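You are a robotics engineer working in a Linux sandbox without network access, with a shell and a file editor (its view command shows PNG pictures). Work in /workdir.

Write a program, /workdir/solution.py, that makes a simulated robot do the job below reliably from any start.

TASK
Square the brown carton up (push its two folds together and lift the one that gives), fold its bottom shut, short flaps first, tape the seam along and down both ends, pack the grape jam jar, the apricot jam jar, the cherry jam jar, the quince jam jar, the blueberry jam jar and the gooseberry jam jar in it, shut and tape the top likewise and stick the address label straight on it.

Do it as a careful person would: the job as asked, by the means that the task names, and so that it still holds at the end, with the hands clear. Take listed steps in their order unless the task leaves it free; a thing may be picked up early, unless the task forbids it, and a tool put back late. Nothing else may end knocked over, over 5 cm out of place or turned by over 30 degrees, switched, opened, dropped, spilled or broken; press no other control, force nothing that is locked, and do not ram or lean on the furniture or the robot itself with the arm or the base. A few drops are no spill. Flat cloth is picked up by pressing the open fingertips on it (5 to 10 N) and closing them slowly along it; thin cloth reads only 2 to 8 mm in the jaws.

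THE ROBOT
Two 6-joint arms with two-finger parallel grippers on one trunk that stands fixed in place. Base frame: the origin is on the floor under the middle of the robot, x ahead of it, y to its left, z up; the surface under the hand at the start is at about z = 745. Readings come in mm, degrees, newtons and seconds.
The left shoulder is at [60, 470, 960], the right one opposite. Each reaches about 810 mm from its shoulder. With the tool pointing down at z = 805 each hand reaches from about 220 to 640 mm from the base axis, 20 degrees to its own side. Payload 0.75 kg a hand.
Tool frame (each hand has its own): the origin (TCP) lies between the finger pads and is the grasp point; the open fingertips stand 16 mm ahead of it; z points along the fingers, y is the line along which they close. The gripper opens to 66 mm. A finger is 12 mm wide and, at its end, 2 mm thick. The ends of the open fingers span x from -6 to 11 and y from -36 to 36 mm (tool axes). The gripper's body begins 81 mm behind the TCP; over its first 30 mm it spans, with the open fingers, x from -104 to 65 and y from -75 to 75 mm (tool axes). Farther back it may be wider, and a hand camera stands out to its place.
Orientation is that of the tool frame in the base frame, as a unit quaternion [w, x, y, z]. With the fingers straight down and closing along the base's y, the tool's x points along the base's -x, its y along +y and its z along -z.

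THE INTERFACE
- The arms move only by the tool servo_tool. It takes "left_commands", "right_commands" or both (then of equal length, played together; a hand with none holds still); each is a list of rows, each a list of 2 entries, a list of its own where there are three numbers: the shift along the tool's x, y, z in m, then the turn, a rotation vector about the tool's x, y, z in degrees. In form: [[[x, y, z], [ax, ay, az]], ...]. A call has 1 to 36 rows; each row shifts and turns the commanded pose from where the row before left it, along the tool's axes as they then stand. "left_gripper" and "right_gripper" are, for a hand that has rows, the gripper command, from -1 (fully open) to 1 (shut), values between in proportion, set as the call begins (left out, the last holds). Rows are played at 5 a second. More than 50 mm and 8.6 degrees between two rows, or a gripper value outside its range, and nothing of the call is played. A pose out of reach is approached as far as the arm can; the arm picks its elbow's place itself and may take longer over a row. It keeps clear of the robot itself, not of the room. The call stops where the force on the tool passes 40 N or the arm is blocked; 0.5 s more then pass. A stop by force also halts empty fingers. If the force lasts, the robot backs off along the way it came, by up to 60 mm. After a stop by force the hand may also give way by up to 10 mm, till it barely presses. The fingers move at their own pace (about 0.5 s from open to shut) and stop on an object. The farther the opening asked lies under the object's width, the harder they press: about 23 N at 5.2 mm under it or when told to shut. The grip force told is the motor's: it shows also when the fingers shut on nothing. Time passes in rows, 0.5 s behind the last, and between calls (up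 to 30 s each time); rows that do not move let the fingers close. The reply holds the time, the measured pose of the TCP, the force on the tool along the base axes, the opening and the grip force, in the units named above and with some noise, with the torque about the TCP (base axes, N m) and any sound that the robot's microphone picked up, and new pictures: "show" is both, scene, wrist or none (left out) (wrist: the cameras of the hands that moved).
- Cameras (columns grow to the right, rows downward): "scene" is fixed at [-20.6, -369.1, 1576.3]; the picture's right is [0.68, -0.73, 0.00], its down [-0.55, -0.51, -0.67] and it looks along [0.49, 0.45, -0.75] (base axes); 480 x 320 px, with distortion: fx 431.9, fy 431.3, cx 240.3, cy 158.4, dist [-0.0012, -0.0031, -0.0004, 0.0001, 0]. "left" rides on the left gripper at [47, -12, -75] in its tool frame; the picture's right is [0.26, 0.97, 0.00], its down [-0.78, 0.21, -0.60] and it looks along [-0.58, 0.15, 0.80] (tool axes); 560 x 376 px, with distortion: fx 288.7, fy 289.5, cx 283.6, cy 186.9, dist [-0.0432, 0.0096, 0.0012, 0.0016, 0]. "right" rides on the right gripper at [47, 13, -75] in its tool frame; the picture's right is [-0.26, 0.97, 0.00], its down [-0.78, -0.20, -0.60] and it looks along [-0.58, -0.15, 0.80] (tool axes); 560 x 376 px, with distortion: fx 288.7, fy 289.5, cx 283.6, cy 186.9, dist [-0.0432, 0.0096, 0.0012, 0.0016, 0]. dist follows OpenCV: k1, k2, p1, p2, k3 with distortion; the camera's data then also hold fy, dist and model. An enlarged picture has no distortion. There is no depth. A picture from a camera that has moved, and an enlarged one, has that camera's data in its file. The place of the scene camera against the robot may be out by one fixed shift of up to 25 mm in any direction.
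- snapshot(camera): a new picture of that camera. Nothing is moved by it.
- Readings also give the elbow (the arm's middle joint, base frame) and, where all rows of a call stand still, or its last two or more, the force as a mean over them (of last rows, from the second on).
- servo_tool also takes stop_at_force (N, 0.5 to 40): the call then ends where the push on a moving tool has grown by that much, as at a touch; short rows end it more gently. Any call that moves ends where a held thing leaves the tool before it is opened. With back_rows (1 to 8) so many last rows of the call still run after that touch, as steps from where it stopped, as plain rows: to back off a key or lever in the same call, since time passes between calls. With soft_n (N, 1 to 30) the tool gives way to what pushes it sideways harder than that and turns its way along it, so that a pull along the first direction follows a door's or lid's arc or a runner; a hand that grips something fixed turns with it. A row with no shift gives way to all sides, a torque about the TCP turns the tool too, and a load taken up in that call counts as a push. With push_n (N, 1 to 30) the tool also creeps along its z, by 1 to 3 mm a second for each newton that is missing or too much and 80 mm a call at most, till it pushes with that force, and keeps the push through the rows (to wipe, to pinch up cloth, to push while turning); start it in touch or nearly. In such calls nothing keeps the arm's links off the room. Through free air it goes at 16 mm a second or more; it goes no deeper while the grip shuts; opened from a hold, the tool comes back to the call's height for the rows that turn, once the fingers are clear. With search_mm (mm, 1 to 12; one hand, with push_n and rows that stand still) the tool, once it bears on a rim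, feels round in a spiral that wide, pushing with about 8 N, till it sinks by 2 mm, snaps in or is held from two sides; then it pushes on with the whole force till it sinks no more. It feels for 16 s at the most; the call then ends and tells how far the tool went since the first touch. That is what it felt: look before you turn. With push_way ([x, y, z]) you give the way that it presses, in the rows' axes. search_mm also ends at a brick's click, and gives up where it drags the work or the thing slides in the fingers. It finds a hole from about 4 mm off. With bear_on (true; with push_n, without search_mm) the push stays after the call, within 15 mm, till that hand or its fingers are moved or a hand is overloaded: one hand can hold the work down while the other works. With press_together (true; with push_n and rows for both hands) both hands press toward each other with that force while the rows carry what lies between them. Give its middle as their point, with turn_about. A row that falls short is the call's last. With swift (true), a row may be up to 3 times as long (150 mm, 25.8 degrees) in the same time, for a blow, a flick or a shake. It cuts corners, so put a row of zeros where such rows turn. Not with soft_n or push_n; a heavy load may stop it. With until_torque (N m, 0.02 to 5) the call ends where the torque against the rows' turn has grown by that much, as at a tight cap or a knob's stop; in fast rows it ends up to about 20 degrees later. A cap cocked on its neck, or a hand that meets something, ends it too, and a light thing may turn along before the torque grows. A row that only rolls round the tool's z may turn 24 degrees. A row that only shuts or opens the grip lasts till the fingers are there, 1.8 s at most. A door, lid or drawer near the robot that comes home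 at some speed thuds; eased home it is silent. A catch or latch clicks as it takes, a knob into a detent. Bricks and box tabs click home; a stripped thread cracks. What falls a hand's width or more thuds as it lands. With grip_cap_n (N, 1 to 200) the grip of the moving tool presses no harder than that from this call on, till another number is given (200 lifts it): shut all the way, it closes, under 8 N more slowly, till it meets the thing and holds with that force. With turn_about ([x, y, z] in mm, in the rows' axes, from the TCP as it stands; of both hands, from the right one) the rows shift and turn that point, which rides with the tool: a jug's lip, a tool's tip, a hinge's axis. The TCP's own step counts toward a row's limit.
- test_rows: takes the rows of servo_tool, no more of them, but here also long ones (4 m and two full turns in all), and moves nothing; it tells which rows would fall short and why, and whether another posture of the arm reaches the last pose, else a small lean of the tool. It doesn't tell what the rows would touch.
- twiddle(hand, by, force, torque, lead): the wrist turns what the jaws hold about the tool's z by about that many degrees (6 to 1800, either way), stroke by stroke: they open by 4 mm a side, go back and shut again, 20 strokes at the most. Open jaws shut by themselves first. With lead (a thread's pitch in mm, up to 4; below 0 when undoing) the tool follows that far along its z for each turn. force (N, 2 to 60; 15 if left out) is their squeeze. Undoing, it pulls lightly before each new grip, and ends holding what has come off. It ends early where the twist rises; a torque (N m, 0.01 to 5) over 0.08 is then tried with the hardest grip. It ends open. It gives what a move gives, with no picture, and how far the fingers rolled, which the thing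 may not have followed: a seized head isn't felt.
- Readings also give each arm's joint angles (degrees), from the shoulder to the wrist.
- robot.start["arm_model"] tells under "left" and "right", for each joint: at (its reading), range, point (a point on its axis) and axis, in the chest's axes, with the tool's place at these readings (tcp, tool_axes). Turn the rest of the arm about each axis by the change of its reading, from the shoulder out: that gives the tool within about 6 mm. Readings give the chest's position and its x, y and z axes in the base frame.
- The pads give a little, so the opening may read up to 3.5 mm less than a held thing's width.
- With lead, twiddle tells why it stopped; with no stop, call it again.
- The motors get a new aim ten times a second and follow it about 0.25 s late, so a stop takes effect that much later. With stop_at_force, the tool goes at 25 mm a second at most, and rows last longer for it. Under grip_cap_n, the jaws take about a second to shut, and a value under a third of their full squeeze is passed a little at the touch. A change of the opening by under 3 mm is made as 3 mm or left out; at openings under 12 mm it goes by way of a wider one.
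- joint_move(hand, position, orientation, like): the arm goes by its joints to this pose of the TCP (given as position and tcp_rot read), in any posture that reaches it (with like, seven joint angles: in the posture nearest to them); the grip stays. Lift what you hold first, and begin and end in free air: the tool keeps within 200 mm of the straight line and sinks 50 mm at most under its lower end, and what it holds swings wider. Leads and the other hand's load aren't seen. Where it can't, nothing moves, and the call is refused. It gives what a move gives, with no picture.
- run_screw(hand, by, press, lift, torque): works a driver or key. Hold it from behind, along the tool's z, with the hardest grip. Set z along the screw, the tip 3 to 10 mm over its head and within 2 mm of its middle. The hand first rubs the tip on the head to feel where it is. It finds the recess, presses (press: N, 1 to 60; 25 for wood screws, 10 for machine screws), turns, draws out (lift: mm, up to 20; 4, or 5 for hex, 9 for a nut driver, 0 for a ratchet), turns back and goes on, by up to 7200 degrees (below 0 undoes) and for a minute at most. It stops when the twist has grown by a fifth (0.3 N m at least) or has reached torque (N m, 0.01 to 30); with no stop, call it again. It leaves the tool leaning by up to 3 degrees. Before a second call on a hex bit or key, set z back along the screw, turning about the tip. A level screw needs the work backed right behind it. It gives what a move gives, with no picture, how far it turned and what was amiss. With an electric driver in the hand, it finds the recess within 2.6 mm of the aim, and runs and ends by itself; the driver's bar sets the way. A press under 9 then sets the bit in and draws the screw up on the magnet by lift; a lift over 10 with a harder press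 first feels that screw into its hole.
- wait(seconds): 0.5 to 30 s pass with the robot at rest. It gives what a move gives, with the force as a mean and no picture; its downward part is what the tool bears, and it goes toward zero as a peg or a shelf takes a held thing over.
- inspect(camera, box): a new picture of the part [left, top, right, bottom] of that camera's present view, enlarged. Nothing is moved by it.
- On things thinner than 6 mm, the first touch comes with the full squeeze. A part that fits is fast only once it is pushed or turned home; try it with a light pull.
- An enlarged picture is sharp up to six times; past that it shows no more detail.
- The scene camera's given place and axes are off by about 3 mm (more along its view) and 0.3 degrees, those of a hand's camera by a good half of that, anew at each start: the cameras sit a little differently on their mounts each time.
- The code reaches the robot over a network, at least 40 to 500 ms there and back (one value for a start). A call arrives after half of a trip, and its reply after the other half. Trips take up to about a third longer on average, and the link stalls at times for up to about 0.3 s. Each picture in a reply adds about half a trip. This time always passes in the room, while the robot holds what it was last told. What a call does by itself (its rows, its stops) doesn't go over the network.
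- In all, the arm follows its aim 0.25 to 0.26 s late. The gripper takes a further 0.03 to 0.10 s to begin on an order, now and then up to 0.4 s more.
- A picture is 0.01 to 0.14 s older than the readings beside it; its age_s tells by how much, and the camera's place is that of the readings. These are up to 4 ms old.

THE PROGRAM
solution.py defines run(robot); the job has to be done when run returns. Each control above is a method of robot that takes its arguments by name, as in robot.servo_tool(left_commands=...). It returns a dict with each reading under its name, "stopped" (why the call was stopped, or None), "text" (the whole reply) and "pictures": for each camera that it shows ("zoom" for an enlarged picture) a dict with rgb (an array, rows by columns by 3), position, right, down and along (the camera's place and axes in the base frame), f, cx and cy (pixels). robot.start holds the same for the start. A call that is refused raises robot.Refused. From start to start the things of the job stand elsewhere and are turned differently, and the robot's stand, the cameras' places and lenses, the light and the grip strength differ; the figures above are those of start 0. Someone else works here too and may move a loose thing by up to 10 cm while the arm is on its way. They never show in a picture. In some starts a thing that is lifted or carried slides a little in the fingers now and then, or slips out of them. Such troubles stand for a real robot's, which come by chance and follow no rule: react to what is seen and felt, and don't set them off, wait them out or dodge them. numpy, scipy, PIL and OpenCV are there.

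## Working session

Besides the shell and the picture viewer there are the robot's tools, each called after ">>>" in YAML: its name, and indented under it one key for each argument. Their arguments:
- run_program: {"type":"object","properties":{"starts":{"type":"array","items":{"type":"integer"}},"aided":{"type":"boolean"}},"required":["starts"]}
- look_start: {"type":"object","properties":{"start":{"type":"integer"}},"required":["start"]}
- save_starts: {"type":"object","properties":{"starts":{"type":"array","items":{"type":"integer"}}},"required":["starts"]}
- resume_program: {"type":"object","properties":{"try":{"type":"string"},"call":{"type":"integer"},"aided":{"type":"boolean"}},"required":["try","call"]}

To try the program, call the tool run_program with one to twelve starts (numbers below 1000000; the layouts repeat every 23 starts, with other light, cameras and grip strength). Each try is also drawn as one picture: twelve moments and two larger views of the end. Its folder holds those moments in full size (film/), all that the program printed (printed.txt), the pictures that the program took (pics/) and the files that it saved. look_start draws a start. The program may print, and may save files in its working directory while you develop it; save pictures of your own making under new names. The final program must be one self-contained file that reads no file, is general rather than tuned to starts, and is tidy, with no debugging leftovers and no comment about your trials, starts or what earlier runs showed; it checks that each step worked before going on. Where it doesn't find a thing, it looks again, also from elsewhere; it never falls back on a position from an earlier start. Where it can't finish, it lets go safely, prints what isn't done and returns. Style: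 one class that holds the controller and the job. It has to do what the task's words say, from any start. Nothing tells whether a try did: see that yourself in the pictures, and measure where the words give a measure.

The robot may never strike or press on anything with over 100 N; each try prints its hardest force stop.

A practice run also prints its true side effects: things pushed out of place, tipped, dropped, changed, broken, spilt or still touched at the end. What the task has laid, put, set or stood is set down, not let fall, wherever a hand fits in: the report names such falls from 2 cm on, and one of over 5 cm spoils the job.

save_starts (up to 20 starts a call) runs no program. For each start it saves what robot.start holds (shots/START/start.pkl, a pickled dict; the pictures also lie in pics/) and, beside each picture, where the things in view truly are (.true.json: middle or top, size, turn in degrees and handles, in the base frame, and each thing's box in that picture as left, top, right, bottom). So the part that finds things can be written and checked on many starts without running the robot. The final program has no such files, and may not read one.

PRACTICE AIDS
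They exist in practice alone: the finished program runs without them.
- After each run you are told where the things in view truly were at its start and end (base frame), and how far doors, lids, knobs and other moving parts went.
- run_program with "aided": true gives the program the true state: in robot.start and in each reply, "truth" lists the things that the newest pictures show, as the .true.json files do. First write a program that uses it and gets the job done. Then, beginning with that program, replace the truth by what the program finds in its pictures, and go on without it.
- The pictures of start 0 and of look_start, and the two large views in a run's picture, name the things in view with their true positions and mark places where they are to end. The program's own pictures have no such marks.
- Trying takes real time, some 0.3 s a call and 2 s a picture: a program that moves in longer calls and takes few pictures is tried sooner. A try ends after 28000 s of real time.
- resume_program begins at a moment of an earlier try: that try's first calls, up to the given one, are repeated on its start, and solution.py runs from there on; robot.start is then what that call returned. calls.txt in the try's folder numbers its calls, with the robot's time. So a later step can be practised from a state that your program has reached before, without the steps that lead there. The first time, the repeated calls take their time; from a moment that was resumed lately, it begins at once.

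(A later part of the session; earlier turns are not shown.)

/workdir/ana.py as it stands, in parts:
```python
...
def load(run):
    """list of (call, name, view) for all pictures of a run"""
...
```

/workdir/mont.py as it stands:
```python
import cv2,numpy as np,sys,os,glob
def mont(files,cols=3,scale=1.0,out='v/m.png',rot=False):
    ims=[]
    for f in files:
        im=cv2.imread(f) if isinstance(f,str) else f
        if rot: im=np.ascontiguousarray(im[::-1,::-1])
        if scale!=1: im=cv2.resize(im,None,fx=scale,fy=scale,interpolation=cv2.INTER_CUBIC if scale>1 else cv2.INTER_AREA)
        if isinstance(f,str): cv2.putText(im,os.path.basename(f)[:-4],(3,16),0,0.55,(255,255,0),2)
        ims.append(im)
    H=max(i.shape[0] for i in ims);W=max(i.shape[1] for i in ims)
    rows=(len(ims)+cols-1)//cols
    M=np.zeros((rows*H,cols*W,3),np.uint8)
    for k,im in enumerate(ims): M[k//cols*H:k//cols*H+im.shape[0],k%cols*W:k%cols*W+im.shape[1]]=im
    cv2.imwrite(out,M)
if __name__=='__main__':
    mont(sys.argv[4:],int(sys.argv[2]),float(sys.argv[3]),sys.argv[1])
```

```bash
cd /workdir && for f in e3 e13 e18 e19 e20 e21 e22 e23 e24 e25 e30 e34 e40 e41 e42 e43 e44; do echo "## $f"; cat $f.py; done; cat lay.py
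```

```text
## e3
def job(b):
    v=b.survey(); t=time.process_time(); ok=b.calibrate(v); b.note(ok,time.process_time()-t)
    pickle.dump((v,b.offset,b.mount,b.T),open('views.pkl','wb'))
## e13
RESUME=('026_start4','a')
def flat(b):
    b.state(); t=b.T['inside']; yaw=t['yaw']; Rc=rot(EZ,yaw); c=vec(*t['top'])+Rc@vec(70,42,0); c[2]=745
    b.extra=[block((-170,-119,0),(170,119,13),c,Rc)]; return c,yaw,Rc[:,0],Rc[:,1]
def job(b):
    c,yaw,ex,ey=flat(b); b.fixed=b.fixed[:5]
    def edge(c,yaw,side,x,over,dz=0):
        R=rot(EZ,yaw); return squeeze_pose(c+R[:,0]*x+(1+dz)*EZ,side*R[:,1],123,EZ,78,1,over)
    c1=vec(403,45,745); y1=0
    for h,sd in(('left',1),('right',-1)): b.go(h,edge(c,yaw,sd,-70,-12,40),edge(c1,y1,sd,-70,0))
    two=lambda L,step,**k:both(b,[edge(c,y,1,-70,o,dz) for c,y,o,dz in L],[edge(c,y,-1,-70,o,dz) for c,y,o,dz in L],step,**k)
    two([(c,yaw,-10,15)],20,grips={'left':66,'right':66}); two([(c,yaw,-10,0)],5)
    two([(c,yaw,5,0)],3); two([(c1,y1,5,0)],10); two([(c1,y1,-10,0),(c1,y1,-15,60)],8)
    c,yaw,ex,ey=flat(b); A=c-170*ex; B=c+170*ex; b.note(A,B)
    f=lambda P:hook_pose(P+20*ey,ex,1,45,7,8,1); g=lambda P,lean=-6:stop_pose(P-10*ey,yaw,lean)
    b.go('right',g(A-6*ex+50*EZ)); b.go('left',f(B+9*ex+40*EZ),f(B)); 
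    both(b,[f(B+9*ex+12*EZ)],[g(A-6*ex+12*EZ)],grips={'left':66,'right':0})
    both(b,[f(B+9*ex-5*EZ)],[g(A-6*ex-5*EZ)],2)
    dz=b.measured('left')[0][2]-f(B)[0][2]; dr=b.measured('right')[0][2]-g(A)[0][2]; b.note('table at',dz,dr)
    b.move('right',g(A+2*ex+(dr-1)*EZ),step=2); c,yaw,ex,ey=flat(b); A=c-170*ex+(dr-1)*EZ; B=c+170*ex+(7+dz)*EZ
    b.move('left',f(B+7*ex),step=3); b.settle('left',1); b.c,b.dz,b.dr=c,dz,dr; b.mark('b')
    b.state(r=both(b,[f(B-18*ex)],[g(A+14*ex)],2,show='both'))
    def arc(th,over=0): return c+(30+140*cos(th)-over)*ex+(2.5+140*sin(th)+dz)*EZ
    for th,o in ((6,20),(10,22),(15,24),(20,24)):
        b.state(r=both(b,[f(arc(th,o))],[g(A+16*ex)],2,show='both'))
## e18
RESUME=('038_start4','a')
def job(b):
    dz,dr=-3.2*EZ,-3.7*EZ
    c,yaw,ex,ey=flat(b); b.fixed=b.fixed[:5]; A=c-170*ex; B=c+170*ex
    f=lambda P,tilt=16:claw(P+dz+10*ey,-ex,ey,50,tilt,-8,1)
    g=lambda P,lean=-12:prod(P+dr+10*ey,ex,lean,-1)
    both(b,[f(B+10*ex+15*EZ)],[g(A-8*ex+50*EZ),g(A-8*ex+15*EZ)],grips={'left':66,'right':0})
    both(b,[f(B+10*ex)],[g(A-8*ex)],3,pushes={'right':-4*EZ,'left':-2*EZ})
    b.move('right',g(A-2*ex),step=2); A,R,_=cfit(b); ex=R[:,0]; c=A+170*ex; c[2]=745; B=c+170*ex; A=c-170*ex; b.mark('b')
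    def arc(th,over=0,low=0): return c+(30+140*cos(th)-over+low*-cos(th))*ex+((140-low)*sin(th))*EZ
    cfit(b,r=b.move('left',f(arc(0,4)),step=3,show='both'))
    cfit(b,r=b.play({'left':[f(arc(0,4))]*4,'right':[g(A-2*ex)]*4},pushes={'left':-4*ex,'right':4*ex-6*EZ},show='scene'))
    for th in (4,8,12): cfit(b,r=b.move('left',f(arc(th,4)),step=4,show='scene'))
    for H in (7,10,15):
        cfit(b,r=b.play({'left':[f(arc(12,4))]*4,'right':[g(A-2*ex)]*4},pushes={'left':-H*ex,'right':H*ex-6*EZ},show='both'))
        if b.fit[2]>10: break
    for th in (18,25,35): cfit(b,r=b.move('left',f(arc(th,4)),step=4,show='scene'))
## e19
RESUME=('040_start4','a')
def job(b):
    b.world(4); dz,dr=-3.2*EZ,-3.7*EZ
    c,yaw,ex,ey=flat(b); A=c-170*ex; B=c+170*ex
    o=choose(b,'right',[(a,k) for a in (0,-10,10,-20,20,-30,30) for k in (1,-1)],lambda a,k:[pin_pose(A+90*ex-y*ey,ey,a,k) for y in (140,100)],width=0)
    g=lambda y,z:pin_pose(A+90*ex-y*ey+z*EZ+dr,ey,*o)
    f=lambda P,tilt=22:claw(P+dz-35*ey,-ex,ey,45,tilt,-12,1)
    def at(y,z,**k):
        b.move('right',g(y,z),step=2,**k); e=b.measured('right')[0]-b.aim('right')[0]; return z+e[2]
    b.go('right',g(145,30),g(100,0))
    b.move('right',g(140,10)); dr=dr+at(140,-4)*EZ; b.note('table',dr)
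    at(140,5.5); at(126,5.5); b.settle('right',1)
    at(114,5.5); at(111,3); b.note('LANDED',at(108,-1))
    b.move('right',g(108,2),pushes={'right':-10*EZ}); A1,R,_=cfit(b); ex1=R[:,0]; c=A1+170*ex1; c[2]=745; B=c+170*ex1
    b.move('left',f(B+10*ex+20*EZ),f(B+10*ex-1*EZ),step=4); b.mark('b')
    def arc(th,over=0,low=0): return c+(30+140*cos(th)-over+low*-cos(th))*ex1+((140-low)*sin(th))*EZ
    d=ex+0.28*ey
    cfit(b,r=b.move('left',f(arc(0,0)),step=3,show='scene',pushes={'left':-4*d}))
    cfit(b,r=b.move('left',f(arc(6)),f(arc(12)),step=4,show='scene'))
    if b.fit[2]<7: return
    cfit(b,r=b.move('right',g(100,2),step=3,show='scene',pushes={'right':-10*EZ+4*ey}))
    H=10; cfit(b,r=b.play({'right':[g(100,2)]*3,'left':[f(arc(12))]*3},pushes={'right':-25*EZ+H*d/2,'left':-H*d},show='scene'))
    for th in (18,25): cfit(b,r=b.move('left',f(arc(th,0,4)),step=4,show='scene'))
    if b.fit[2]<15: return
    b.mark('b2')
    for t0,t1 in ((30,45),(50,70),(75,85)): cfit(b,r=b.move('left',*[f(arc(th,-3,10)) for th in range(t0,t1+1,5)],step=12,show='scene'))
    b.mark('c')
    cfit(b,r=b.move('left',*[f(arc(th,-3,10)) for th in range(80,34,-5)],f(arc(35,-25,0)),step=15,pushes={'left':0*ex},show='scene'))
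    b.move('right',g(100,10),g(140,30),pushes={'right':0*ex}); cfit(b); b.mark('d')
## e20
RESUME=('048_start4','d')
def job(b):
    A,R,th=cfit(b); u,w,n=R.T; b.extra=tube_boxes(A,R,th)
    b.go('left',(vec(380,330,1050),down(0)))
    M=vec(335,40,0); az=90; A1,R1=standing(M,az-diagonal(th)[1],th,-1); pts=tube_points(th)
    def path(d,a,pitch,cam):
        H=140*(EX*cos(th)+EZ*sin(th))+d*EX-48.5*EY+1.75*EZ
        Rt=frame(rot(EZ,a)@EY,y=cam*EZ); pt=H-26*EY
        tilt=rot(u,-pitch); R0=tilt@R@Rt; p0=A+R@H-28*w+3*n
        held=(pts-pt)@Rt
        return [(p0-75*w+10*n,R0),(p0,R0)]+arch(p0,R0,A1+R1@pt,R1@Rt,held)
    o=choose(b,'right',[(d,a,p,c) for p in (25,35) for d in (35,20) for a in (0,-15,15) for c in (1,-1)],path)
    P=path(*o); val,Q=ease('right',P,b.fixed,66,60); b.note(Q[0],Q[-1])
    b.move('right',b.aim('right'),grip=66)
    b.travel('right',Q[0]); b.move('right',P[1],step=15); b.note(b.grip('right',0)); cfit(b,r=b.call('snapshot',camera='scene'))
    cfit(b,r=b.move('right',P[2],step=20,show='scene'))
    cfit(b,r=b.move('right',*P[3:-1],show='scene'))
    cfit(b,r=b.move('right',(P[-1][0]+15*EZ,P[-1][1]),show='scene'))
    cfit(b,r=b.move('right',P[-1],step=5,show='scene'))
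    b.grip('right',30); cfit(b,r=b.shift('right',90*EZ,show='scene')); b.mark('a')
    A,R,th=b.fit; u,w,n=R.T; b.extra=tube_boxes(A,R,th); M=A+100*u+70*(u*cos(th)+n*sin(th)); az=np.degrees(np.arctan2(u[1],u[0]))+diagonal(th)[1]
    f=lambda h,t,over=0:cradle(M,az,t,-SIDE[h],30,26,over)
    for h in HANDS: b.note(ease(h,[f(h,th,-70)]+[f(h,t) for t in (th,90,120,150)],b.fixed)[0]); b.go(h,f(h,th,-70),f(h,th),f(h,150))
    go=lambda L,step,**k:cfit(b,r=b.play({h:b.line(b.aim(h),[f(h,*a) for a in L],step) for h in HANDS},show='scene',**k))
    go([(th,-5)],15,grips={h:26 for h in HANDS}); b.mark('b')
    for t0,t1 in ((50,90),(100,130),(135,148)): go([(t,4) for t in np.linspace(t0,t1,5)],10)
    go([(t,0) for t in np.linspace(140,90,6)]+[(90,-40)],10); b.mark('c')
## e21
RESUME=('050_start4','c')
def job(b):
    b.go('right',(vec(300,-250,1050),down(0)))
    place(b,'left',(345,40),-30); b.mark('a')
    M,yaw=middle(b.fit); u=rot(EZ,yaw)@EX
    def g(h,a,r,side):
        i=u if h=='left' else -u
        P=M-100*i+44.5*EZ+r*(EZ*cos(a)+i*sin(a))+3.5*(EZ*sin(a)-i*cos(a))
        p,R=prod(P,i,np.interp(a,(0,90),(30,10)),1); T=rot(u,side*SIDE[h]); return P+T@(p-P),T@R
    o={h:choose(b,h,[(0,),(10,),(20,),(30,)],lambda s:[g(h,*a,s) for a in((-25,60),(0,55),(45,50),(90,45),(130,35))]) for h in HANDS}
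    f=lambda h,a,r:g(h,a,r,*o[h])
    for h in HANDS: b.go(h,f(h,-25,60),f(h,0,55),f(h,90,45))
    go=lambda L,step=10,**k:cfit(b,r=b.play({h:b.line(b.aim(h),[f(h,*a) for a in L],step) for h in HANDS},show='scene',**k))
    go([(0,55)],grips={h:30 for h in HANDS}); b.mark('b')
    go([(15,55),(30,55)]); go([(45,55),(60,55)]); go([(45,55),(30,55),(15,55),(0,55)])
    go([(15,55),(30,55),(45,55),(60,55),(75,50),(90,50)]); go([(105,45),(120,42)]); go([(135,38)]); go([(110,45),(90,50),(60,55),(30,55)])
## e22
RESUME=('052_start4','a')
def job(b):
    W=44
    for long in (0,1):
        cfit(b); M,yaw=middle(b.fit); u=rot(EZ,yaw)@EX; i0=np.cross(u,EZ) if long else u; I={'left':i0,'right':-i0}
        g=lambda h,a,r,out,*o:fork(flap_point(M,I[h],long,a,r)-out*I[h],I[h],*o,W)
        o={h:choose(b,h,[(l,s,c) for l in (20,30) for s in (0,10,-10,20,-20) for c in (1,-1)],lambda *s:[g(h,*a,*s) for a in((0,95,18),(0,15,0),(45,50,0),(90,50,0),(90 if long else 125,50,0))]) for h in HANDS}
        f=lambda h,a,r,out=0:g(h,a,r,out,*o[h])
        for h in HANDS: b.go(h,f(h,0,95,18),f(h,90,50))
        def go(step=12,**L): cfit(b,r=b.play({h:b.line(b.aim(h),[f(h,*a) for a in v],step) for h,v in L.items()},{h:W for h in L},show='scene'))
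        go(left=[(0,95,18),(0,55,18),(0,55,4)],right=[(0,95,18),(0,55,18),(0,15,10),(0,15,0)])
        end=90 if long else 115
        go(left=[(a,55) for a in (0,15,30)]); go(left=[(a,53) for a in np.linspace(45,end,5)])
        go(left=[(a,53) for a in np.linspace(end,30,4)]+[(0,55,25),(0,-12,12),(0,-12,0)])
        go(right=[(0,55,4)]+[(a,55) for a in (0,15,30)]); go(right=[(a,53) for a in np.linspace(45,end+(0 if long else 15),5)])
        go(right=[(a,53) for a in np.linspace(end,30,4)]+[(0,95,25)],left=[(0,-12,15),(0,95,25)])
        b.extra=tube_boxes(*b.fit); b.mark('ab'[long])
## e23
RESUME=('054_start4','a')
def job(b):
    cfit(b); M,yaw=middle(b.fit); M=M-3.5*EZ; u=rot(EZ,yaw)@EX; v=np.cross(EZ,u)
    def go(step=12,grips=None,**L): return cfit(b,r=b.play({h:b.line(b.aim(h),P,step) for h,P in L.items()},grips,show='scene'))
    l=lambda a,r,out=0:fork(flap_point(M,u,0,a,r)+20*v-out*u,u,35,0,1,0)
    r=lambda a,r,up=0:fork(flap_point(M,-u,0,a,r)-15*v+up*EZ,-u,0,-14,-1,66)
    b.note(l(90,40)[1][:,0]@v,r(90,66)[1][:,0]@v,r(90,66)[1][:,2]@v)
    b.go('right',r(40,70),r(92,66),r(92,67,60))
    go(left=[l(20,85),l(45,50),l(70,44),l(93,42)],grips={'left':0})
    go(right=[r(45,52),r(70,52),r(92,54)],grips={'right':66}); b.note(round(arms_apart(b.q)))
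    go(right=[r(92,67,0)],step=5); b.note(round(arms_apart(b.q))); wzoom(b,'right',M+48*EZ-15*v,70); b.mark('a')
    go(left=[l(70,44),l(45,50),l(10,95,10)])
    g=lambda a,r,out,lean,al,side,cam:fork(flap_point(M,-v,1,a,r)+out*v+al*u,-v,lean,side,cam,0)
    o=choose(b,'left',[(al,s,c) for al in (-20,-35,-50) for s in (0,15,-15,25,-25) for c in (1,-1)],lambda *o:[g(0,100,40,25,*o),g(30,55,0,30,*o),g(60,50,0,35,*o)],other=True)
    l=lambda a,r,out,lean:g(a,r,out,lean,*o)
    b.extra=tube_boxes(*b.fit); b.go('left',l(0,100,40,25),l(60,55,0,35)); b.note(round(arms_apart(b.q)))
    go(left=[l(0,62,20,25),l(0,62,0,25),l(15,58,0,25),l(30,55,0,30)],step=6); b.note(round(arms_apart(b.q)))
    go(left=[l(45,52,0,35),l(60,50,0,35)],step=6); b.note(round(arms_apart(b.q))); b.mark('b')
    if b.flaps['back bottom flap']<35 and not hasattr(b,'dry'): return
    go(right=[r(92,67,80)])
    go(left=[l(75,50,0,35),l(92,50,0,35)],step=6)
    g2=lambda a,r,out,lean,al,side,cam:fork(flap_point(M,v,1,a,r)-out*v+al*u,v,lean,side,cam,0)
    o2=choose(b,'right',[(al,s,c) for al in (0,20) for s in (0,15,-15,25,-25) for c in (1,-1)],lambda *o:[g2(0,100,40,25,*o),g2(30,55,0,30,*o),g2(90,50,0,35,*o)],other=True)
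    r=lambda a,r,out,lean:g2(a,r,out,lean,*o2)
    b.go('right',r(0,100,40,25),r(90,55,0,35))
    go(right=[r(0,62,20,25)],grips={'right':0}); go(right=[r(0,62,0,25),r(15,58,0,25),r(30,55,0,30)],step=6)
    go(right=[r(45,52,0,35),r(60,50,0,35),r(75,50,0,35),r(92,50,0,35)],step=6); b.note(round(arms_apart(b.q))); b.zoom(M+50*EZ,130); b.mark('c')
    go(right=[r(60,55,0,35),r(20,90,0,35)],left=[l(60,55,0,35),l(20,90,0,35)]); b.mark('d')
## e24
RESUME=('058_start4','a')
def job(b):
    cfit(b); M,yaw=middle(b.fit); M=M-3.5*EZ; u=rot(EZ,yaw)@EX; v=np.cross(EZ,u); dry=hasattr(b,'dry')
    def go(step=12,grips=None,pushes=None,**L): return cfit(b,r=b.play({h:b.line(b.aim(h),P,step) for h,P in L.items()},grips,pushes,show='scene'))
    l=lambda a,r,out=0:fork(flap_point(M,u,0,a,r)+20*v-out*u,u,35,0,1,0)
    r=lambda a,r,up=0:fork(flap_point(M,-u,0,a,r)-15*v+up*EZ,-u,0,-14,-1,66)
    go(right=[r(92,69,-3)],pushes={'right':-6*EZ})
    go(left=[l(70,44),l(45,50),l(10,95,10)])
    def g(a,back,al,lean,cam):
        H=M+70*v+48.5*EZ; R=frame(u*sin(lean)-EZ*cos(lean),y=cam*v); p=1.75*v+al*u+32*EZ-R@TIP-back*R[:,2]; T=rot(u,a)
        return H+T@p,T@R
    o=choose(b,'left',[(al,l,c) for al in (-55,-70) for l in (35,45,55) for c in (1,-1)],lambda *o:[g(a,k,*o) for a,k in((0,70),(0,0),(25,0),(45,0),(45,60))],other=True)
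    l=lambda a,back=0:g(a,back,*o)
    b.extra=tube_boxes(*b.fit); b.go('left',l(0,70),l(45)); b.move('left',l(0),grip=40,step=15); b.note(b.grip('left',0))
    go(left=[l(a) for a in (5,10,15,20)],pushes={'left':-8*EZ}); go(left=[l(a) for a in range(25,46,5)]); b.mark('b')
    if b.flaps['back bottom flap']<25 and not dry: return
    go(right=[r(92,67,70)],pushes={'right':0*EZ}); b.grip('left',25,pushes={'left':0*EZ}); go(left=[l(35,70)]); b.mark('c')
    I={'left':-v,'right':v}
    g=lambda h,a,r,out,*o:fork(flap_point(M,I[h],1,a,r)-out*I[h],I[h],*o,0)
    o={h:choose(b,h,[(l,s,c) for l in (30,) for s in (0,10,-10,20,-20) for c in (1,-1)],lambda *s:[g(h,*a,*s) for a in((0,95,30),(0,0,0),(45,50,0),(90,50,0))]) for h in HANDS}
    f=lambda h,a,r,out=0:g(h,a,r,out,*o[h])
    for h in HANDS: b.go(h,f(h,0,95,30),f(h,90,50))
    go(left=[f('left',*a) for a in((0,20,25),(0,-10,15),(0,-10,0))],right=[f('right',0,60,20)],grips={h:0 for h in HANDS})
    go(right=[f('right',a,58) for a in (0,15,30)],step=8); go(right=[f('right',a,48) for a in (45,60,75,94)],step=8,pushes={'right':-15*EZ})
    go(left=[f('left',*a) for a in((0,0,15),(10,58,10),(30,55),(45,52),(60,48),(75,48),(94,48))],step=8,pushes={'left':-10*EZ}); b.note(round(arms_apart(b.q))); b.zoom(M+50*EZ,130); b.mark('d')
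    go(**{h:[f(h,60,55),f(h,20,90)] for h in HANDS},pushes={h:0*EZ for h in HANDS}); b.zoom(M+50*EZ,130); b.mark('e')
## e25
RESUME=('059_start4','b')
def job(b):
    cfit(b); M,yaw=middle(b.fit); M=M-3.5*EZ; u=rot(EZ,yaw)@EX; v=np.cross(EZ,u); dry=hasattr(b,'dry')
    def go(step=12,grips=None,pushes=None,**L): return cfit(b,r=b.play({h:b.line(b.aim(h),P,step) for h,P in L.items()},grips,pushes,show='scene'))
    r=lambda a,r,up=0:fork(flap_point(M,-u,0,a,r)-15*v+up*EZ,-u,0,-14,-1,66)
    cam=np.sign(b.aim('left')[1][:,1]@v)
    def l(a,back=0,al=-70,lean=55):
        H=M+70*v+48.5*EZ; R=frame(u*sin(lean)-EZ*cos(lean),y=cam*v); p=1.75*v+al*u+32*EZ-R@TIP-back*R[:,2]; T=rot(u,a)
        return H+T@p,T@R
    go(right=[r(92,67,70)],pushes={'right':0*EZ})
    go(left=[l(a) for a in (50,55)]); go(left=[l(a) for a in (60,65)],pushes={'left':-12*EZ})
    g=lambda a,r,out,*o:fork(flap_point(M,v,1,a,r)-out*v-25*u,v,*o,0)
    o=choose(b,'right',[(30,s,c) for s in (0,10,-10,20,-20,30,-30) for c in (1,-1)],lambda *s:[g(*a,*s) for a in((0,95,30),(0,50,0),(45,50,0),(90,50,0))],other=True)
    f=lambda a,r,out=0:g(a,r,out,*o)
    b.extra=tube_boxes(*b.fit); b.go('right',f(0,95,30),f(90,50))
    go(right=[f(0,60,20)],grips={'right':0}); go(right=[f(a,62) for a in (0,8,15)],step=8); go(right=[f(a,60) for a in (22,30)],step=8)
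    if b.flaps['front bottom flap']<18 and not dry: return
    go(right=[f(a,48) for a in (45,60,75,92)],step=8,pushes={'right':-10*EZ}); b.note(round(arms_apart(b.q))); b.mark('a')
    go(left=[l(a) for a in (55,45,35)],pushes={'left':0*EZ}); b.grip('left',30); go(left=[l(30,70)])
    def s(a,r,out=0,al=-72,lean=50):
        R=frame(u*sin(lean)-EZ*cos(lean),y=cam*v); return flap_point(M,-v,1,a,r)+(out-33)*v+al*u-R@TIP+6*sin(lean)*EZ,R
    go(left=[s(0,90,5)],grips={'left':66}); go(left=[s(10,55),s(30,52),s(45,48)]); go(left=[s(60,44),s(75,40),s(91,37)],pushes={'left':-16*EZ},step=6); b.note(round(arms_apart(b.q)))
    go(right=[f(60,55),f(20,90,20)],pushes={'right':0*EZ}); b.zoom(M+50*EZ,130); b.M,b.u=M,u; b.mark('b')
    b.go('right',(vec(350,-400,1000),down(0))); b.grip('right',66,show='wrist'); b.note(b.T.get('red tape gun')); b.zoom(M+50*EZ,130); b.mark('c')
## e30
RESUME=('061_start4','a')
def job(b):
    cfit(b); M,yaw=middle(b.fit); M=M-3.5*EZ; u=rot(EZ,yaw)@EX; v=np.cross(EZ,u); dry=hasattr(b,'dry')
    def go(step=12,grips=None,pushes=None,**L): return cfit(b,r=b.play({h:b.line(b.aim(h),P,step) for h,P in L.items()},grips,pushes,show='scene'))
    cam=-1 if (b.aim('left')[1][:,0]@EZ)*0+np.cross(b.aim('left')[1][:,1],u)[1]*0+(rot(u,-65)@b.aim('left')[1][:,1])@v<0 else 1
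    def l(a,back=0,al=-70,lean=55):
        H=M+70*v+48.5*EZ; R=frame(u*sin(lean)-EZ*cos(lean),y=cam*v); p=1.75*v+al*u+32*EZ-R@TIP-back*R[:,2]; T=rot(u,a)
        return H+T@p,T@R
    f=lambda a,r,out=0,al=45:fork(flap_point(M,v,1,a,r)-out*v+al*u,v,30,0,-1,0)
    go(right=[f(70,52,0,-25),f(70,52,0,45),f(92,48)],pushes={'right':-10*EZ})
    go(left=[l(a) for a in (55,45,35)],pushes={'left':0*EZ}); b.grip('left',30); go(left=[l(30,70)])
    def s(a,r,out=0,al=-15,lean=50):
        R=frame(u*sin(lean)-EZ*cos(lean),y=cam*v); return flap_point(M,-v,1,a,r)+(out-33)*v+al*u-R@TIP+6*sin(lean)*EZ,R
    go(left=[s(0,95,5,-70),s(0,95,5)],grips={'left':66}); go(left=[s(10,55),s(30,52),s(45,48)]); go(left=[s(60,44),s(75,40),s(91,37)],pushes={'left':-25*EZ},step=6); b.note(round(arms_apart(b.q)))
    go(right=[f(60,55),f(20,90,20)],pushes={'right':0*EZ}); b.M,b.u=M,u
    b.extra=[block((-104,-74,-120),(104,74,54),M,rot(EZ,-30))]; true_right(b); b.load['right']=NO_LOAD
    take_gun(b,vec(268,-425,774),-7); true_right(b); b.mark('g')
    T,u,v,at,mv=taper(b); p=-19
    b.go('right',at(135,50,p),at(135,-40,p),at(0,12,-25),at(-115,-50,-50)); mv((135,-38,p),step=15); b.mark('a')
## e34
RESUME=('077_start4','d')
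def job(b):
    T,u,v,at,mv=taper(b); T-=2*EZ
    mv((-114,-42,-55),step=3,F=(8,0),pic=1)
    for p in (-48,-41,-34,-27,-21): mv((-114,-42,p),pic=1)
    mv((-130,-42,-25),F=(0,0),pic=1); mv((-150,-30,-30),pic=1); mv((-150,30,-30),pic=1)
    b.note(b.last['text'][-200:])
    b.move('left',(b.aim('left')[0]+60*EZ,None),pushes={'left':0*EZ}); b.zoom(T,150)
## e40
RESUME=('079_start4','b')
def job(b):
    cfit(b); M,yaw0=middle(b.fit); M=M-3.5*EZ; v0=rot(EZ,yaw0)@EY; C0=M-56*v0+34*EZ; floor=M[2]-118.5
    def f(h,C,yaw,swing,off,lean,cam):
        u=rot(EZ,yaw)@EX; v=np.cross(EZ,u); i=-SIDE[h]*u
        R=rot(u,-swing)@frame(i*sin(lean)-EZ*cos(lean),x=cam*v); y=R[:,1]*np.sign(R[:,1]@i)
        return C-(LONG+off)*i-R@TIP+33*y,R
    y1=-60; v1=rot(EZ,y1)@EY; C1=vec(*(M+75*v1-15*EY)[:2],floor+129.5); top=lambda d:vec(*(C1-d*v1)[:2],floor+210)
    S=[(C0+40*EZ,yaw0,-25,15),(C0,yaw0,-25,0),(top(80),y1,-25,0),(top(80),y1,15,0),(C1,y1,-10,0)]
    o={h:choose(b,h,[(l,c) for l in (30,) for c in (1,-1)],lambda *o:[f(h,*s,*o) for s in S]) for h in HANDS}
    b.extra=tube_boxes(*b.fit)
    for h in HANDS: b.go(h,*[f(h,*s,*o[h]) for s in S])
    b.cur=S[0]
    def go(s,F,n):
        a=b.cur; L=[[x+(y-x)*t for x,y in zip(a,s)] for t in np.arange(1,n+1)/n]; b.cur=s
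        b.play({h:[f(h,*x,*o[h]) for x in L] for h in HANDS},{h:66 for h in HANDS},{h:-SIDE[h]*F*(rot(EZ,s[1])@EX) for h in HANDS})
        A,R,_=cfit(b,say=False); m,yw=middle(b.fit); b.note('   phi',round(np.degrees(np.arctan2(-R[:,1]@np.cross(EZ,R[:,0]),-R[2,1]))),'C err',(m+56*R[:,2]*-np.sign(R[:,2]@v0)*1-34*R[:,1]-s[0]).round(),{k:round(x) for k,x in b.flaps.items() if 'top' in k and abs(x)>3})
    go((C0,yaw0,-25,8),0,4); go(S[1],7,5); b.mark('a'); go((C0+25*EZ,yaw0,-25,0),7,4)
    go(S[2],7,10); go(S[3],7,8)
    for t in (.33,.66,1): go((top(80*(1-t))+(C1[2]-floor-210)*t**1.6*EZ,y1,15-25*t,0),7,5)
    go((C1,y1,-10,4),0,4); go((C1+50*EZ,y1,-20,20),0,4); b.mark('b')
## e41
RESUME=('084_start4','b')
def job(b):
    A,R,th=cfit(b); M,yaw=middle(b.fit); M=M-3.5*EZ; u,w,n=R.T; hand='left'; y1=-30
    K0=np.c_[u,np.cross(w,u),w]; M1=vec(345,40,745+52-3.5)
    up=np.sign(K0[2,1]); walls=[block((-LONG,s*70,-52),(LONG,s*SHORT,118.5),M,K0) for s in(1,-1)]+[block((s*100,-SHORT,-52),(s*LONG,SHORT,116),M,K0) for s in(1,-1)]
    b.extra=carton_boxes(M,K0,3,70); pts=skin(carton_boxes(np.zeros(3),np.eye(3),3,70)[0],999)
    b.go('right',(vec(330,-330,1050),down(0))); S=[]
    for t in np.linspace(0,1,13):
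        K=rot(EZ,t*(y1-yaw))@rot(u,90*t*np.sign(np.cross(w,EZ)@u))@K0; m=M+(M1-M)*t; m[2]=745-3.5-(pts@K.T)[:,2].min()+8*abs(sin(180*t))**.5; S.append((m,K))
    def path(a,pitch,cam):
        Rt=frame(rot(EY,a)@-EZ,y=cam*EY); pt=vec(0,up*71.75,48.5+34)-3*Rt[:,0]
        R0=rot(u,pitch*np.sign(np.cross(w,EZ)@u))@K0@Rt; p0=M+K0@pt+6*EZ
        return [(p0-75*R0[:,2],R0),(p0,R0)]+[(m+K@pt,K@Rt) for m,K in S[3:]]+[(M1+K@pt+70*EZ,K@Rt)]
    opts=[(a,p,c) for p in (22,30) for a in (-30,30,-15,15,0) for c in (1,-1)]
    opts.sort(key=lambda o:SIDE[hand]*round(path(*o)[0][0][1]/20))
    o=choose(b,hand,[o for o in opts if (q:=ik(hand,*path(*o)[1])) is not None and clearance(hand,q,walls,50)>-3],path)
    P=path(*o); b.note(P[0][0],P[1][0]); b.go(hand,*P); b.move(hand,P[1],step=15,grip=50); b.note(b.grip(hand,0)); cfit(b)
    for k in (2,5,8): cfit(b,r=b.move(hand,*P[k:k+3],step=15,show='scene'))
    cfit(b,r=b.move(hand,P[-2],step=4,show='scene'))
    b.grip(hand,30); cfit(b,r=b.move(hand,P[-1],show='scene')); b.zoom(M1+40*EZ,150); b.extra=carton_boxes(M1,K,3,70); b.mark('a')
## e42
RESUME=('085_start4','a')
def job(b):
    M,u,v=upright(b); I={'left':u,'right':-u}
    f=lambda h,a,back,*o:pinch_flap(M,I[h],0,a,back,0,*o,r=45)
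    o={h:choose(b,h,[(l,c) for l in (0,15,-15,30,-30) for c in (1,-1)],lambda *o:[f(h,a,k,*o) for a,k in((0,60),(0,0),(-25,0),(-55,0),(-30,50))]) for h in HANDS}
    for h in HANDS: b.go(h,f(h,0,60,*o[h]),f(h,-55,0,*o[h]))
    def go(L,step=12,grip=None,F=None): return cfit(b,r=b.play({h:b.line(b.aim(h),[f(h,*a,*o[h]) for a in L],step) for h in HANDS},None if grip is None else {h:grip for h in HANDS},None if F is None else {h:-F*EZ for h in HANDS},show='scene'))
    b.note(arms_apart(b.q)); go([(0,0)],grip=40); go([(0,0)]*3,grip=0); b.note(arms_apart(b.q))
    go([(-a,0) for a in range(5,56,5)],F=3); go([(-a,0) for a in range(50,29,-5)],F=0); go([(-30,0)]*2,grip=30); go([(-30,50)])
    b.extra=carton_boxes(M,np.c_[u,v,EZ],3,70); b.go('right',(vec(330,-330,1050),down(0))); b.mark('a')
    b.go('left',(vec(400,380,1000),down(-20))); b.grip('left',66,show='wrist'); b.note([t for n,t in b.T.items() if 'jar' in n][0])
    J=sorted([vec(*t['centre'][:2],812-3.5) for n,t in b.T.items() if 'jar' in n],key=lambda p:p[1]); b.note(len(J))
    for k,(su,sv) in enumerate([(1,-1),(-1,-1),(1,1),(-1,1),(0,-1),(0,1)]):
        M,u,v=upright(b); R1=rot(u,10*sv)@rot(v,-11*su)@frame(-EZ,x=-sv*v)
        at=lambda top,R,d=14:(top-d*EZ-R@TIP,R)
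        S=M+62*su*u+31*sv*v; S[2]=745-3.5+64.5-4*(su==0)
        P=J[k]; rest=[block((-25,-25,-57),(25,25,0),p) for p in J[k+1:]]
        def path(a):
            R0=rot(EZ,a)@R1; return [at(P+40*EZ,R0),at(P,R0),at(P+170*EZ,R0),at(S+170*EZ,R1),at(S,R1)]
        a=max(range(-90,91,10),key=lambda a:min(ease('left',path(a))[0],10)+min(clearance('left',q,rest),8)-abs(a)*.01 if (q:=ik('left',*path(a)[1])) is not None else -999)
        L=path(a); b.note('turn',a,ease('left',L)[0]); b.go('left',*L); b.move('left',L[0],grip=66); b.settle('left'); b.move('left',L[1],step=8); b.note(b.grip('left',0))
        b.load['left']=(0.15,vec(0,0,30)); b.move('left',L[2],L[3],at(S+110*EZ,R1)); b.settle('left')
        r=b.move('left',at(S+15*EZ,R1),step=12,show='wrist'); b.note([(n[:4],((vec(*t['centre'])-M)@np.c_[u,v,EZ]).round(),t['tilt']) for t in r.get('truth',[]) if 'jar' in (n:=t['name'])])
        b.move('left',at(S-2*EZ,R1),step=4); b.load['left']=NO_LOAD; b.grip('left',58); r=b.move('left',at(S+150*EZ,R1),step=15,show='wrist')
        b.note([(n[:4],((vec(*t['centre'])-M)@np.c_[u,v,EZ]).round(),t['tilt']) for t in r.get('truth',[]) if 'jar' in (n:=t['name']) and t['centre'][1]<200]); b.mark('j%d'%k)
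    upright(b)
## e43
RESUME=('086_start4','j5')
def job(b):
    M,u,v=upright(b); su,sv=-1,1; R1=rot(u,10*sv)@rot(v,-6*su)@frame(-EZ,x=-sv*v); at=lambda top,R,d=14:(top-d*EZ-R@TIP,R)
    S=M+64*su*u+31*sv*v; S[2]=745-3.5+64.5; P=vec(503,463,808.5); R0=rot(EZ,30)@R1
    L=[at(P+40*EZ,R0),at(P,R0),at(P+170*EZ,R0),at(S+170*EZ,R1),at(S,R1)]
    b.go('left',*L); b.move('left',L[0],grip=66); b.settle('left'); b.move('left',L[1],step=8); b.note(b.grip('left',0))
    b.load['left']=(0.15,vec(0,0,30)); b.move('left',L[2],L[3],at(S+110*EZ,R1)); b.move('left',at(S+15*EZ,R1),step=12)
    b.move('left',at(S,R1),step=4); b.load['left']=NO_LOAD; b.grip('left',56); b.move('left',at(S+150*EZ,R1),step=15); b.mark('a')
    M,u,v=upright(b); K=np.c_[u,v,EZ]; b.extra=[block((-135,-74,-50),(135,74,119),M,K)]; shut(b,M,u,v,-27,106,False); b.mark('b')
    b.extra=[block((-104,-74,-50),(104,74,54),M,K)]; b.zoom(M+50*EZ,130)
    b.go('right',(vec(350,-400,1000),down(0))); b.grip('right',66,show='wrist'); b.note(b.T.get('red tape gun'))
## e44
RESUME=('087_start4','b')
def job(b):
    M,u,v=upright(b); b.u=u; b.extra=[block((-104,-74,-50),(104,74,54),M,np.c_[u,v,EZ])]
    b.go('right',(vec(350,-400,1000),down(0))); b.grip('right',66,show='wrist'); g=b.T['red tape gun']
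    tape(b,vec(*g['handles'][0]),g['yaw'])
    L=b.T['address label']; b.note(L)
    b.go('right',cam_at('right',vec(*L['centre']),170,10,50)); wzoom(b,'right',vec(*L['centre']),80)
    b.go('right',cam_at('right',vec(*L['centre'])-40*EX,200,70,25)); wzoom(b,'right',vec(*L['centre'])-30*EX,70); b.mark('l')
import json,glob,numpy as np,cv2
from core import rot,EZ
def rect(c,yaw,a,b): return np.array([c[:2]+rot(EZ,yaw)[:2,:2]@[i*a/2,j*b/2] for i,j in((1,1),(-1,1),(-1,-1),(1,-1))])
def layout(s):
    T={}
    for f in glob.glob(f'/workdir/shots/{s}/pics/*.true.json'):
        for t in json.load(open(f))['things']: T[t['name']]=t
    l=T['address label']; i=T['brown carton inside']
    J=np.array([T[n+' jam jar']['centre'][:2] for n in 'grape apricot cherry quince blueberry gooseberry'.split() if n+' jam jar' in T])
    u=np.linalg.svd(J-J.mean(0))[2][0]; by=np.degrees(np.arctan2(u[1],u[0]))
    Rl=rot(EZ,l['yaw'])[:2,:2]; Ri=rot(EZ,i['yaw'])[:2,:2]
    return dict(J=J,board=(J.mean(0),by),feeder=(np.array(l['centre'][:2])+Rl@[0,26],l['yaw']),label=(np.array(l['centre'][:2]),l['yaw']),flat=(np.array(i['top'][:2])+Ri@[70,42],i['yaw']))
if __name__=='__main__':
    im=np.full((4*290,6*270,3),255,np.uint8)
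    for s in range(23):
        L=layout(s); o=np.array([s%6*270+135,s//6*290+280])
        px=lambda P:(o+np.c_[-np.atleast_2d(P)[:,1],-np.atleast_2d(P)[:,0]+100]*0.25*1.0*np.array([1,1])).astype(np.int32)
        for k,sz,col in(('board',(270,180),(0,150,200)),('feeder',(120,118),(0,0,0)),('flat',(340,240),(0,80,160)),('label',(76,114),(0,0,255))): cv2.polylines(im,[px(rect(*L[k],*sz))],True,col)
        for j in L['J']: cv2.circle(im,tuple(px(j)[0].tolist()),6,(0,150,0))
        cv2.polylines(im,[px(np.array([[160,-520],[160,520]]))],False,(120,120,120)); cv2.polylines(im,[px(np.array([[400,-520],[400,520]]))],False,(220,220,220)); cv2.polylines(im,[px(np.array([[100,0],[700,0]]))],False,(220,220,220)); cv2.putText(im,str(s),tuple((o+[-120,-140]).tolist()),0,0.6,(0,0,0))
    im=np.vstack([im[k*290+120:k*290+285] for k in range(4)])
    cv2.imwrite('v/b.png',im)
```

```bash
cd /workdir && python3 lay.py && python3 -c "
import json
for f in ['shots/4/pics/000_scene.true.json']:
    for t in json.load(open(f))['things']: print(t)
" | cut -c1-330; ls shots/4/pics; python3 mont.py v/a.png 2 1.5 shots/4/pics/000_scene.png shots/4/pics/000_left.png shots/4/pics/000_right.png start0/pics/000_scene.png
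```

```text
{'name': 'grape jam jar', 'centre': [544.0, 383.0, 783.0], 'size': [50.0, 50.0, 57.0], 'yaw': 126.0, 'tilt': 0, 'foot_top_z': [755.0, 812.0], 'box': [266, 88, 283, 110]}
{'name': 'brown carton inside', 'top': [317.0, -5.0, 818.0], 'size': [188.0, 128.0], 'yaw': 0.0}
{'name': 'apricot jam jar', 'centre': [503.0, 463.0, 783.0], 'size': [50.0, 50.0, 57.0], 'yaw': 104.0, 'tilt': 0, 'foot_top_z': [755.0, 812.0], 'box': [244, 76, 261, 100]}
{'name': 'cherry jam jar', 'centre': [467.0, 342.0, 783.0], 'size': [50.0, 50.0, 57.0], 'yaw': 138.0, 'tilt': 0, 'foot_top_z': [755.0, 812.0], 'box': [243, 115, 261, 127]}
{'name': 'quince jam jar', 'centre': [425.0, 422.0, 783.0], 'size': [50.0, 50.0, 57.0], 'yaw': 113.0, 'tilt': 0, 'foot_top_z': [755.0, 812.0], 'box': [230, 88, 239, 103]}
{'name': 'blueberry jam jar', 'centre': [389.0, 301.0, 783.0], 'size': [50.0, 50.0, 57.0], 'yaw': 118.0, 'tilt': 0, 'foot_top_z': [755.0, 812.0], 'box': [221, 119, 238, 141]}
{'name': 'gooseberry jam jar', 'centre': [347.0, 381.0, 783.0], 'size': [50.0, 50.0, 57.0], 'yaw': 130.0, 'tilt': 0, 'foot_top_z': [755.0, 812.0]}
{'name': 'address label', 'centre': [443.0, -176.0, 820.0], 'size': [76.0, 114.0, 0.0], 'yaw': -87.0, 'tilt': 0, 'foot_top_z': [819.0, 821.0], 'box': [287, 251, 363, 307]}
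{'name': 'brown carton left wall', 'centre': [286.0, 37.0, 753.0], 'moves': 'turns', 'axis': [0.01, -1.0, 0.0], 'pivot': [356.0, 37.0, 754.0], 'now': 2.0, 'shut_open': [90.0, 0.0], 'box': [186, 201, 250, 244]}
{'name': 'brown carton left bottom flap', 'centre': [287.0, -43.0, 753.0], 'handles': [[309.0, -71.0, 754.0]], 'moves': 'turns', 'axis': [1.0, 0.01, 0.03], 'pivot': [287.0, -8.0, 753.0], 'now': 0.0, 'shut_open': [90.0, 0.0], 'box': [194, 233, 260, 279]}
{'name': 'brown carton left top flap', 'centre': [286.0, 116.0, 753.0], 'handles': [[286.0, 144.0, 753.0]], 'moves': 'turns', 'axis': [-1.0, -0.01, -0.03], 'pivot': [286.0, 81.0, 753.0], 'now': 0.0, 'shut_open': [90.0, 0.0], 'box': [188, 179, 238, 212]}
{'name': 'brown carton front bottom flap', 'centre': [317.0, -47.0, 747.0], 'handles': [[285.0, -75.0, 747.0]], 'moves': 'turns', 'axis': [-1.0, -0.01, 0.0], 'pivot': [317.0, -11.0, 747.0], 'now': 0.0, 'shut_open': [90.0, 0.0], 'box': [195, 235, 288, 282]}
{'name': 'brown carton front top flap', 'centre': [316.0, 121.0, 747.0], 'handles': [[316.0, 148.0, 747.0]], 'moves': 'turns', 'axis': [1.0, 0.01, 0.0], 'pivot': [316.0, 85.0, 747.0], 'now': 0.0, 'shut_open': [90.0, 0.0], 'box': [230, 180, 239, 201]}
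{'name': 'brown carton back wall', 'centre': [456.0, 38.0, 756.0], 'moves': 'turns', 'axis': [0.01, -1.0, 0.0], 'pivot': [556.0, 38.0, 754.0], 'now': 178.0, 'shut_open': [90.0, 0.0], 'box': [239, 181, 336, 234]}
{'name': 'brown carton back bottom flap', 'centre': [457.0, -46.0, 756.0], 'handles': [[490.0, -73.0, 756.0]], 'moves': 'turns', 'axis': [1.0, 0.01, 0.0], 'pivot': [457.0, -11.0, 756.0], 'now': 0.0, 'shut_open': [90.0, 0.0], 'box': [253, 213, 349, 262]}
{'name': 'brown carton back top flap', 'centre': [456.0, 121.0, 756.0], 'handles': [[456.0, 149.0, 756.0]], 'moves': 'turns', 'axis': [-1.0, -0.01, 0.0], 'pivot': [456.0, 86.0, 756.0], 'now': 0.0, 'shut_open': [90.0, 0.0], 'box': [232, 162, 316, 199]}
000_left.json
000_left.png
000_left.true.json
000_right.json
000_right.png
000_right.true.json
000_scene.json
000_scene.png
000_scene.true.json
```

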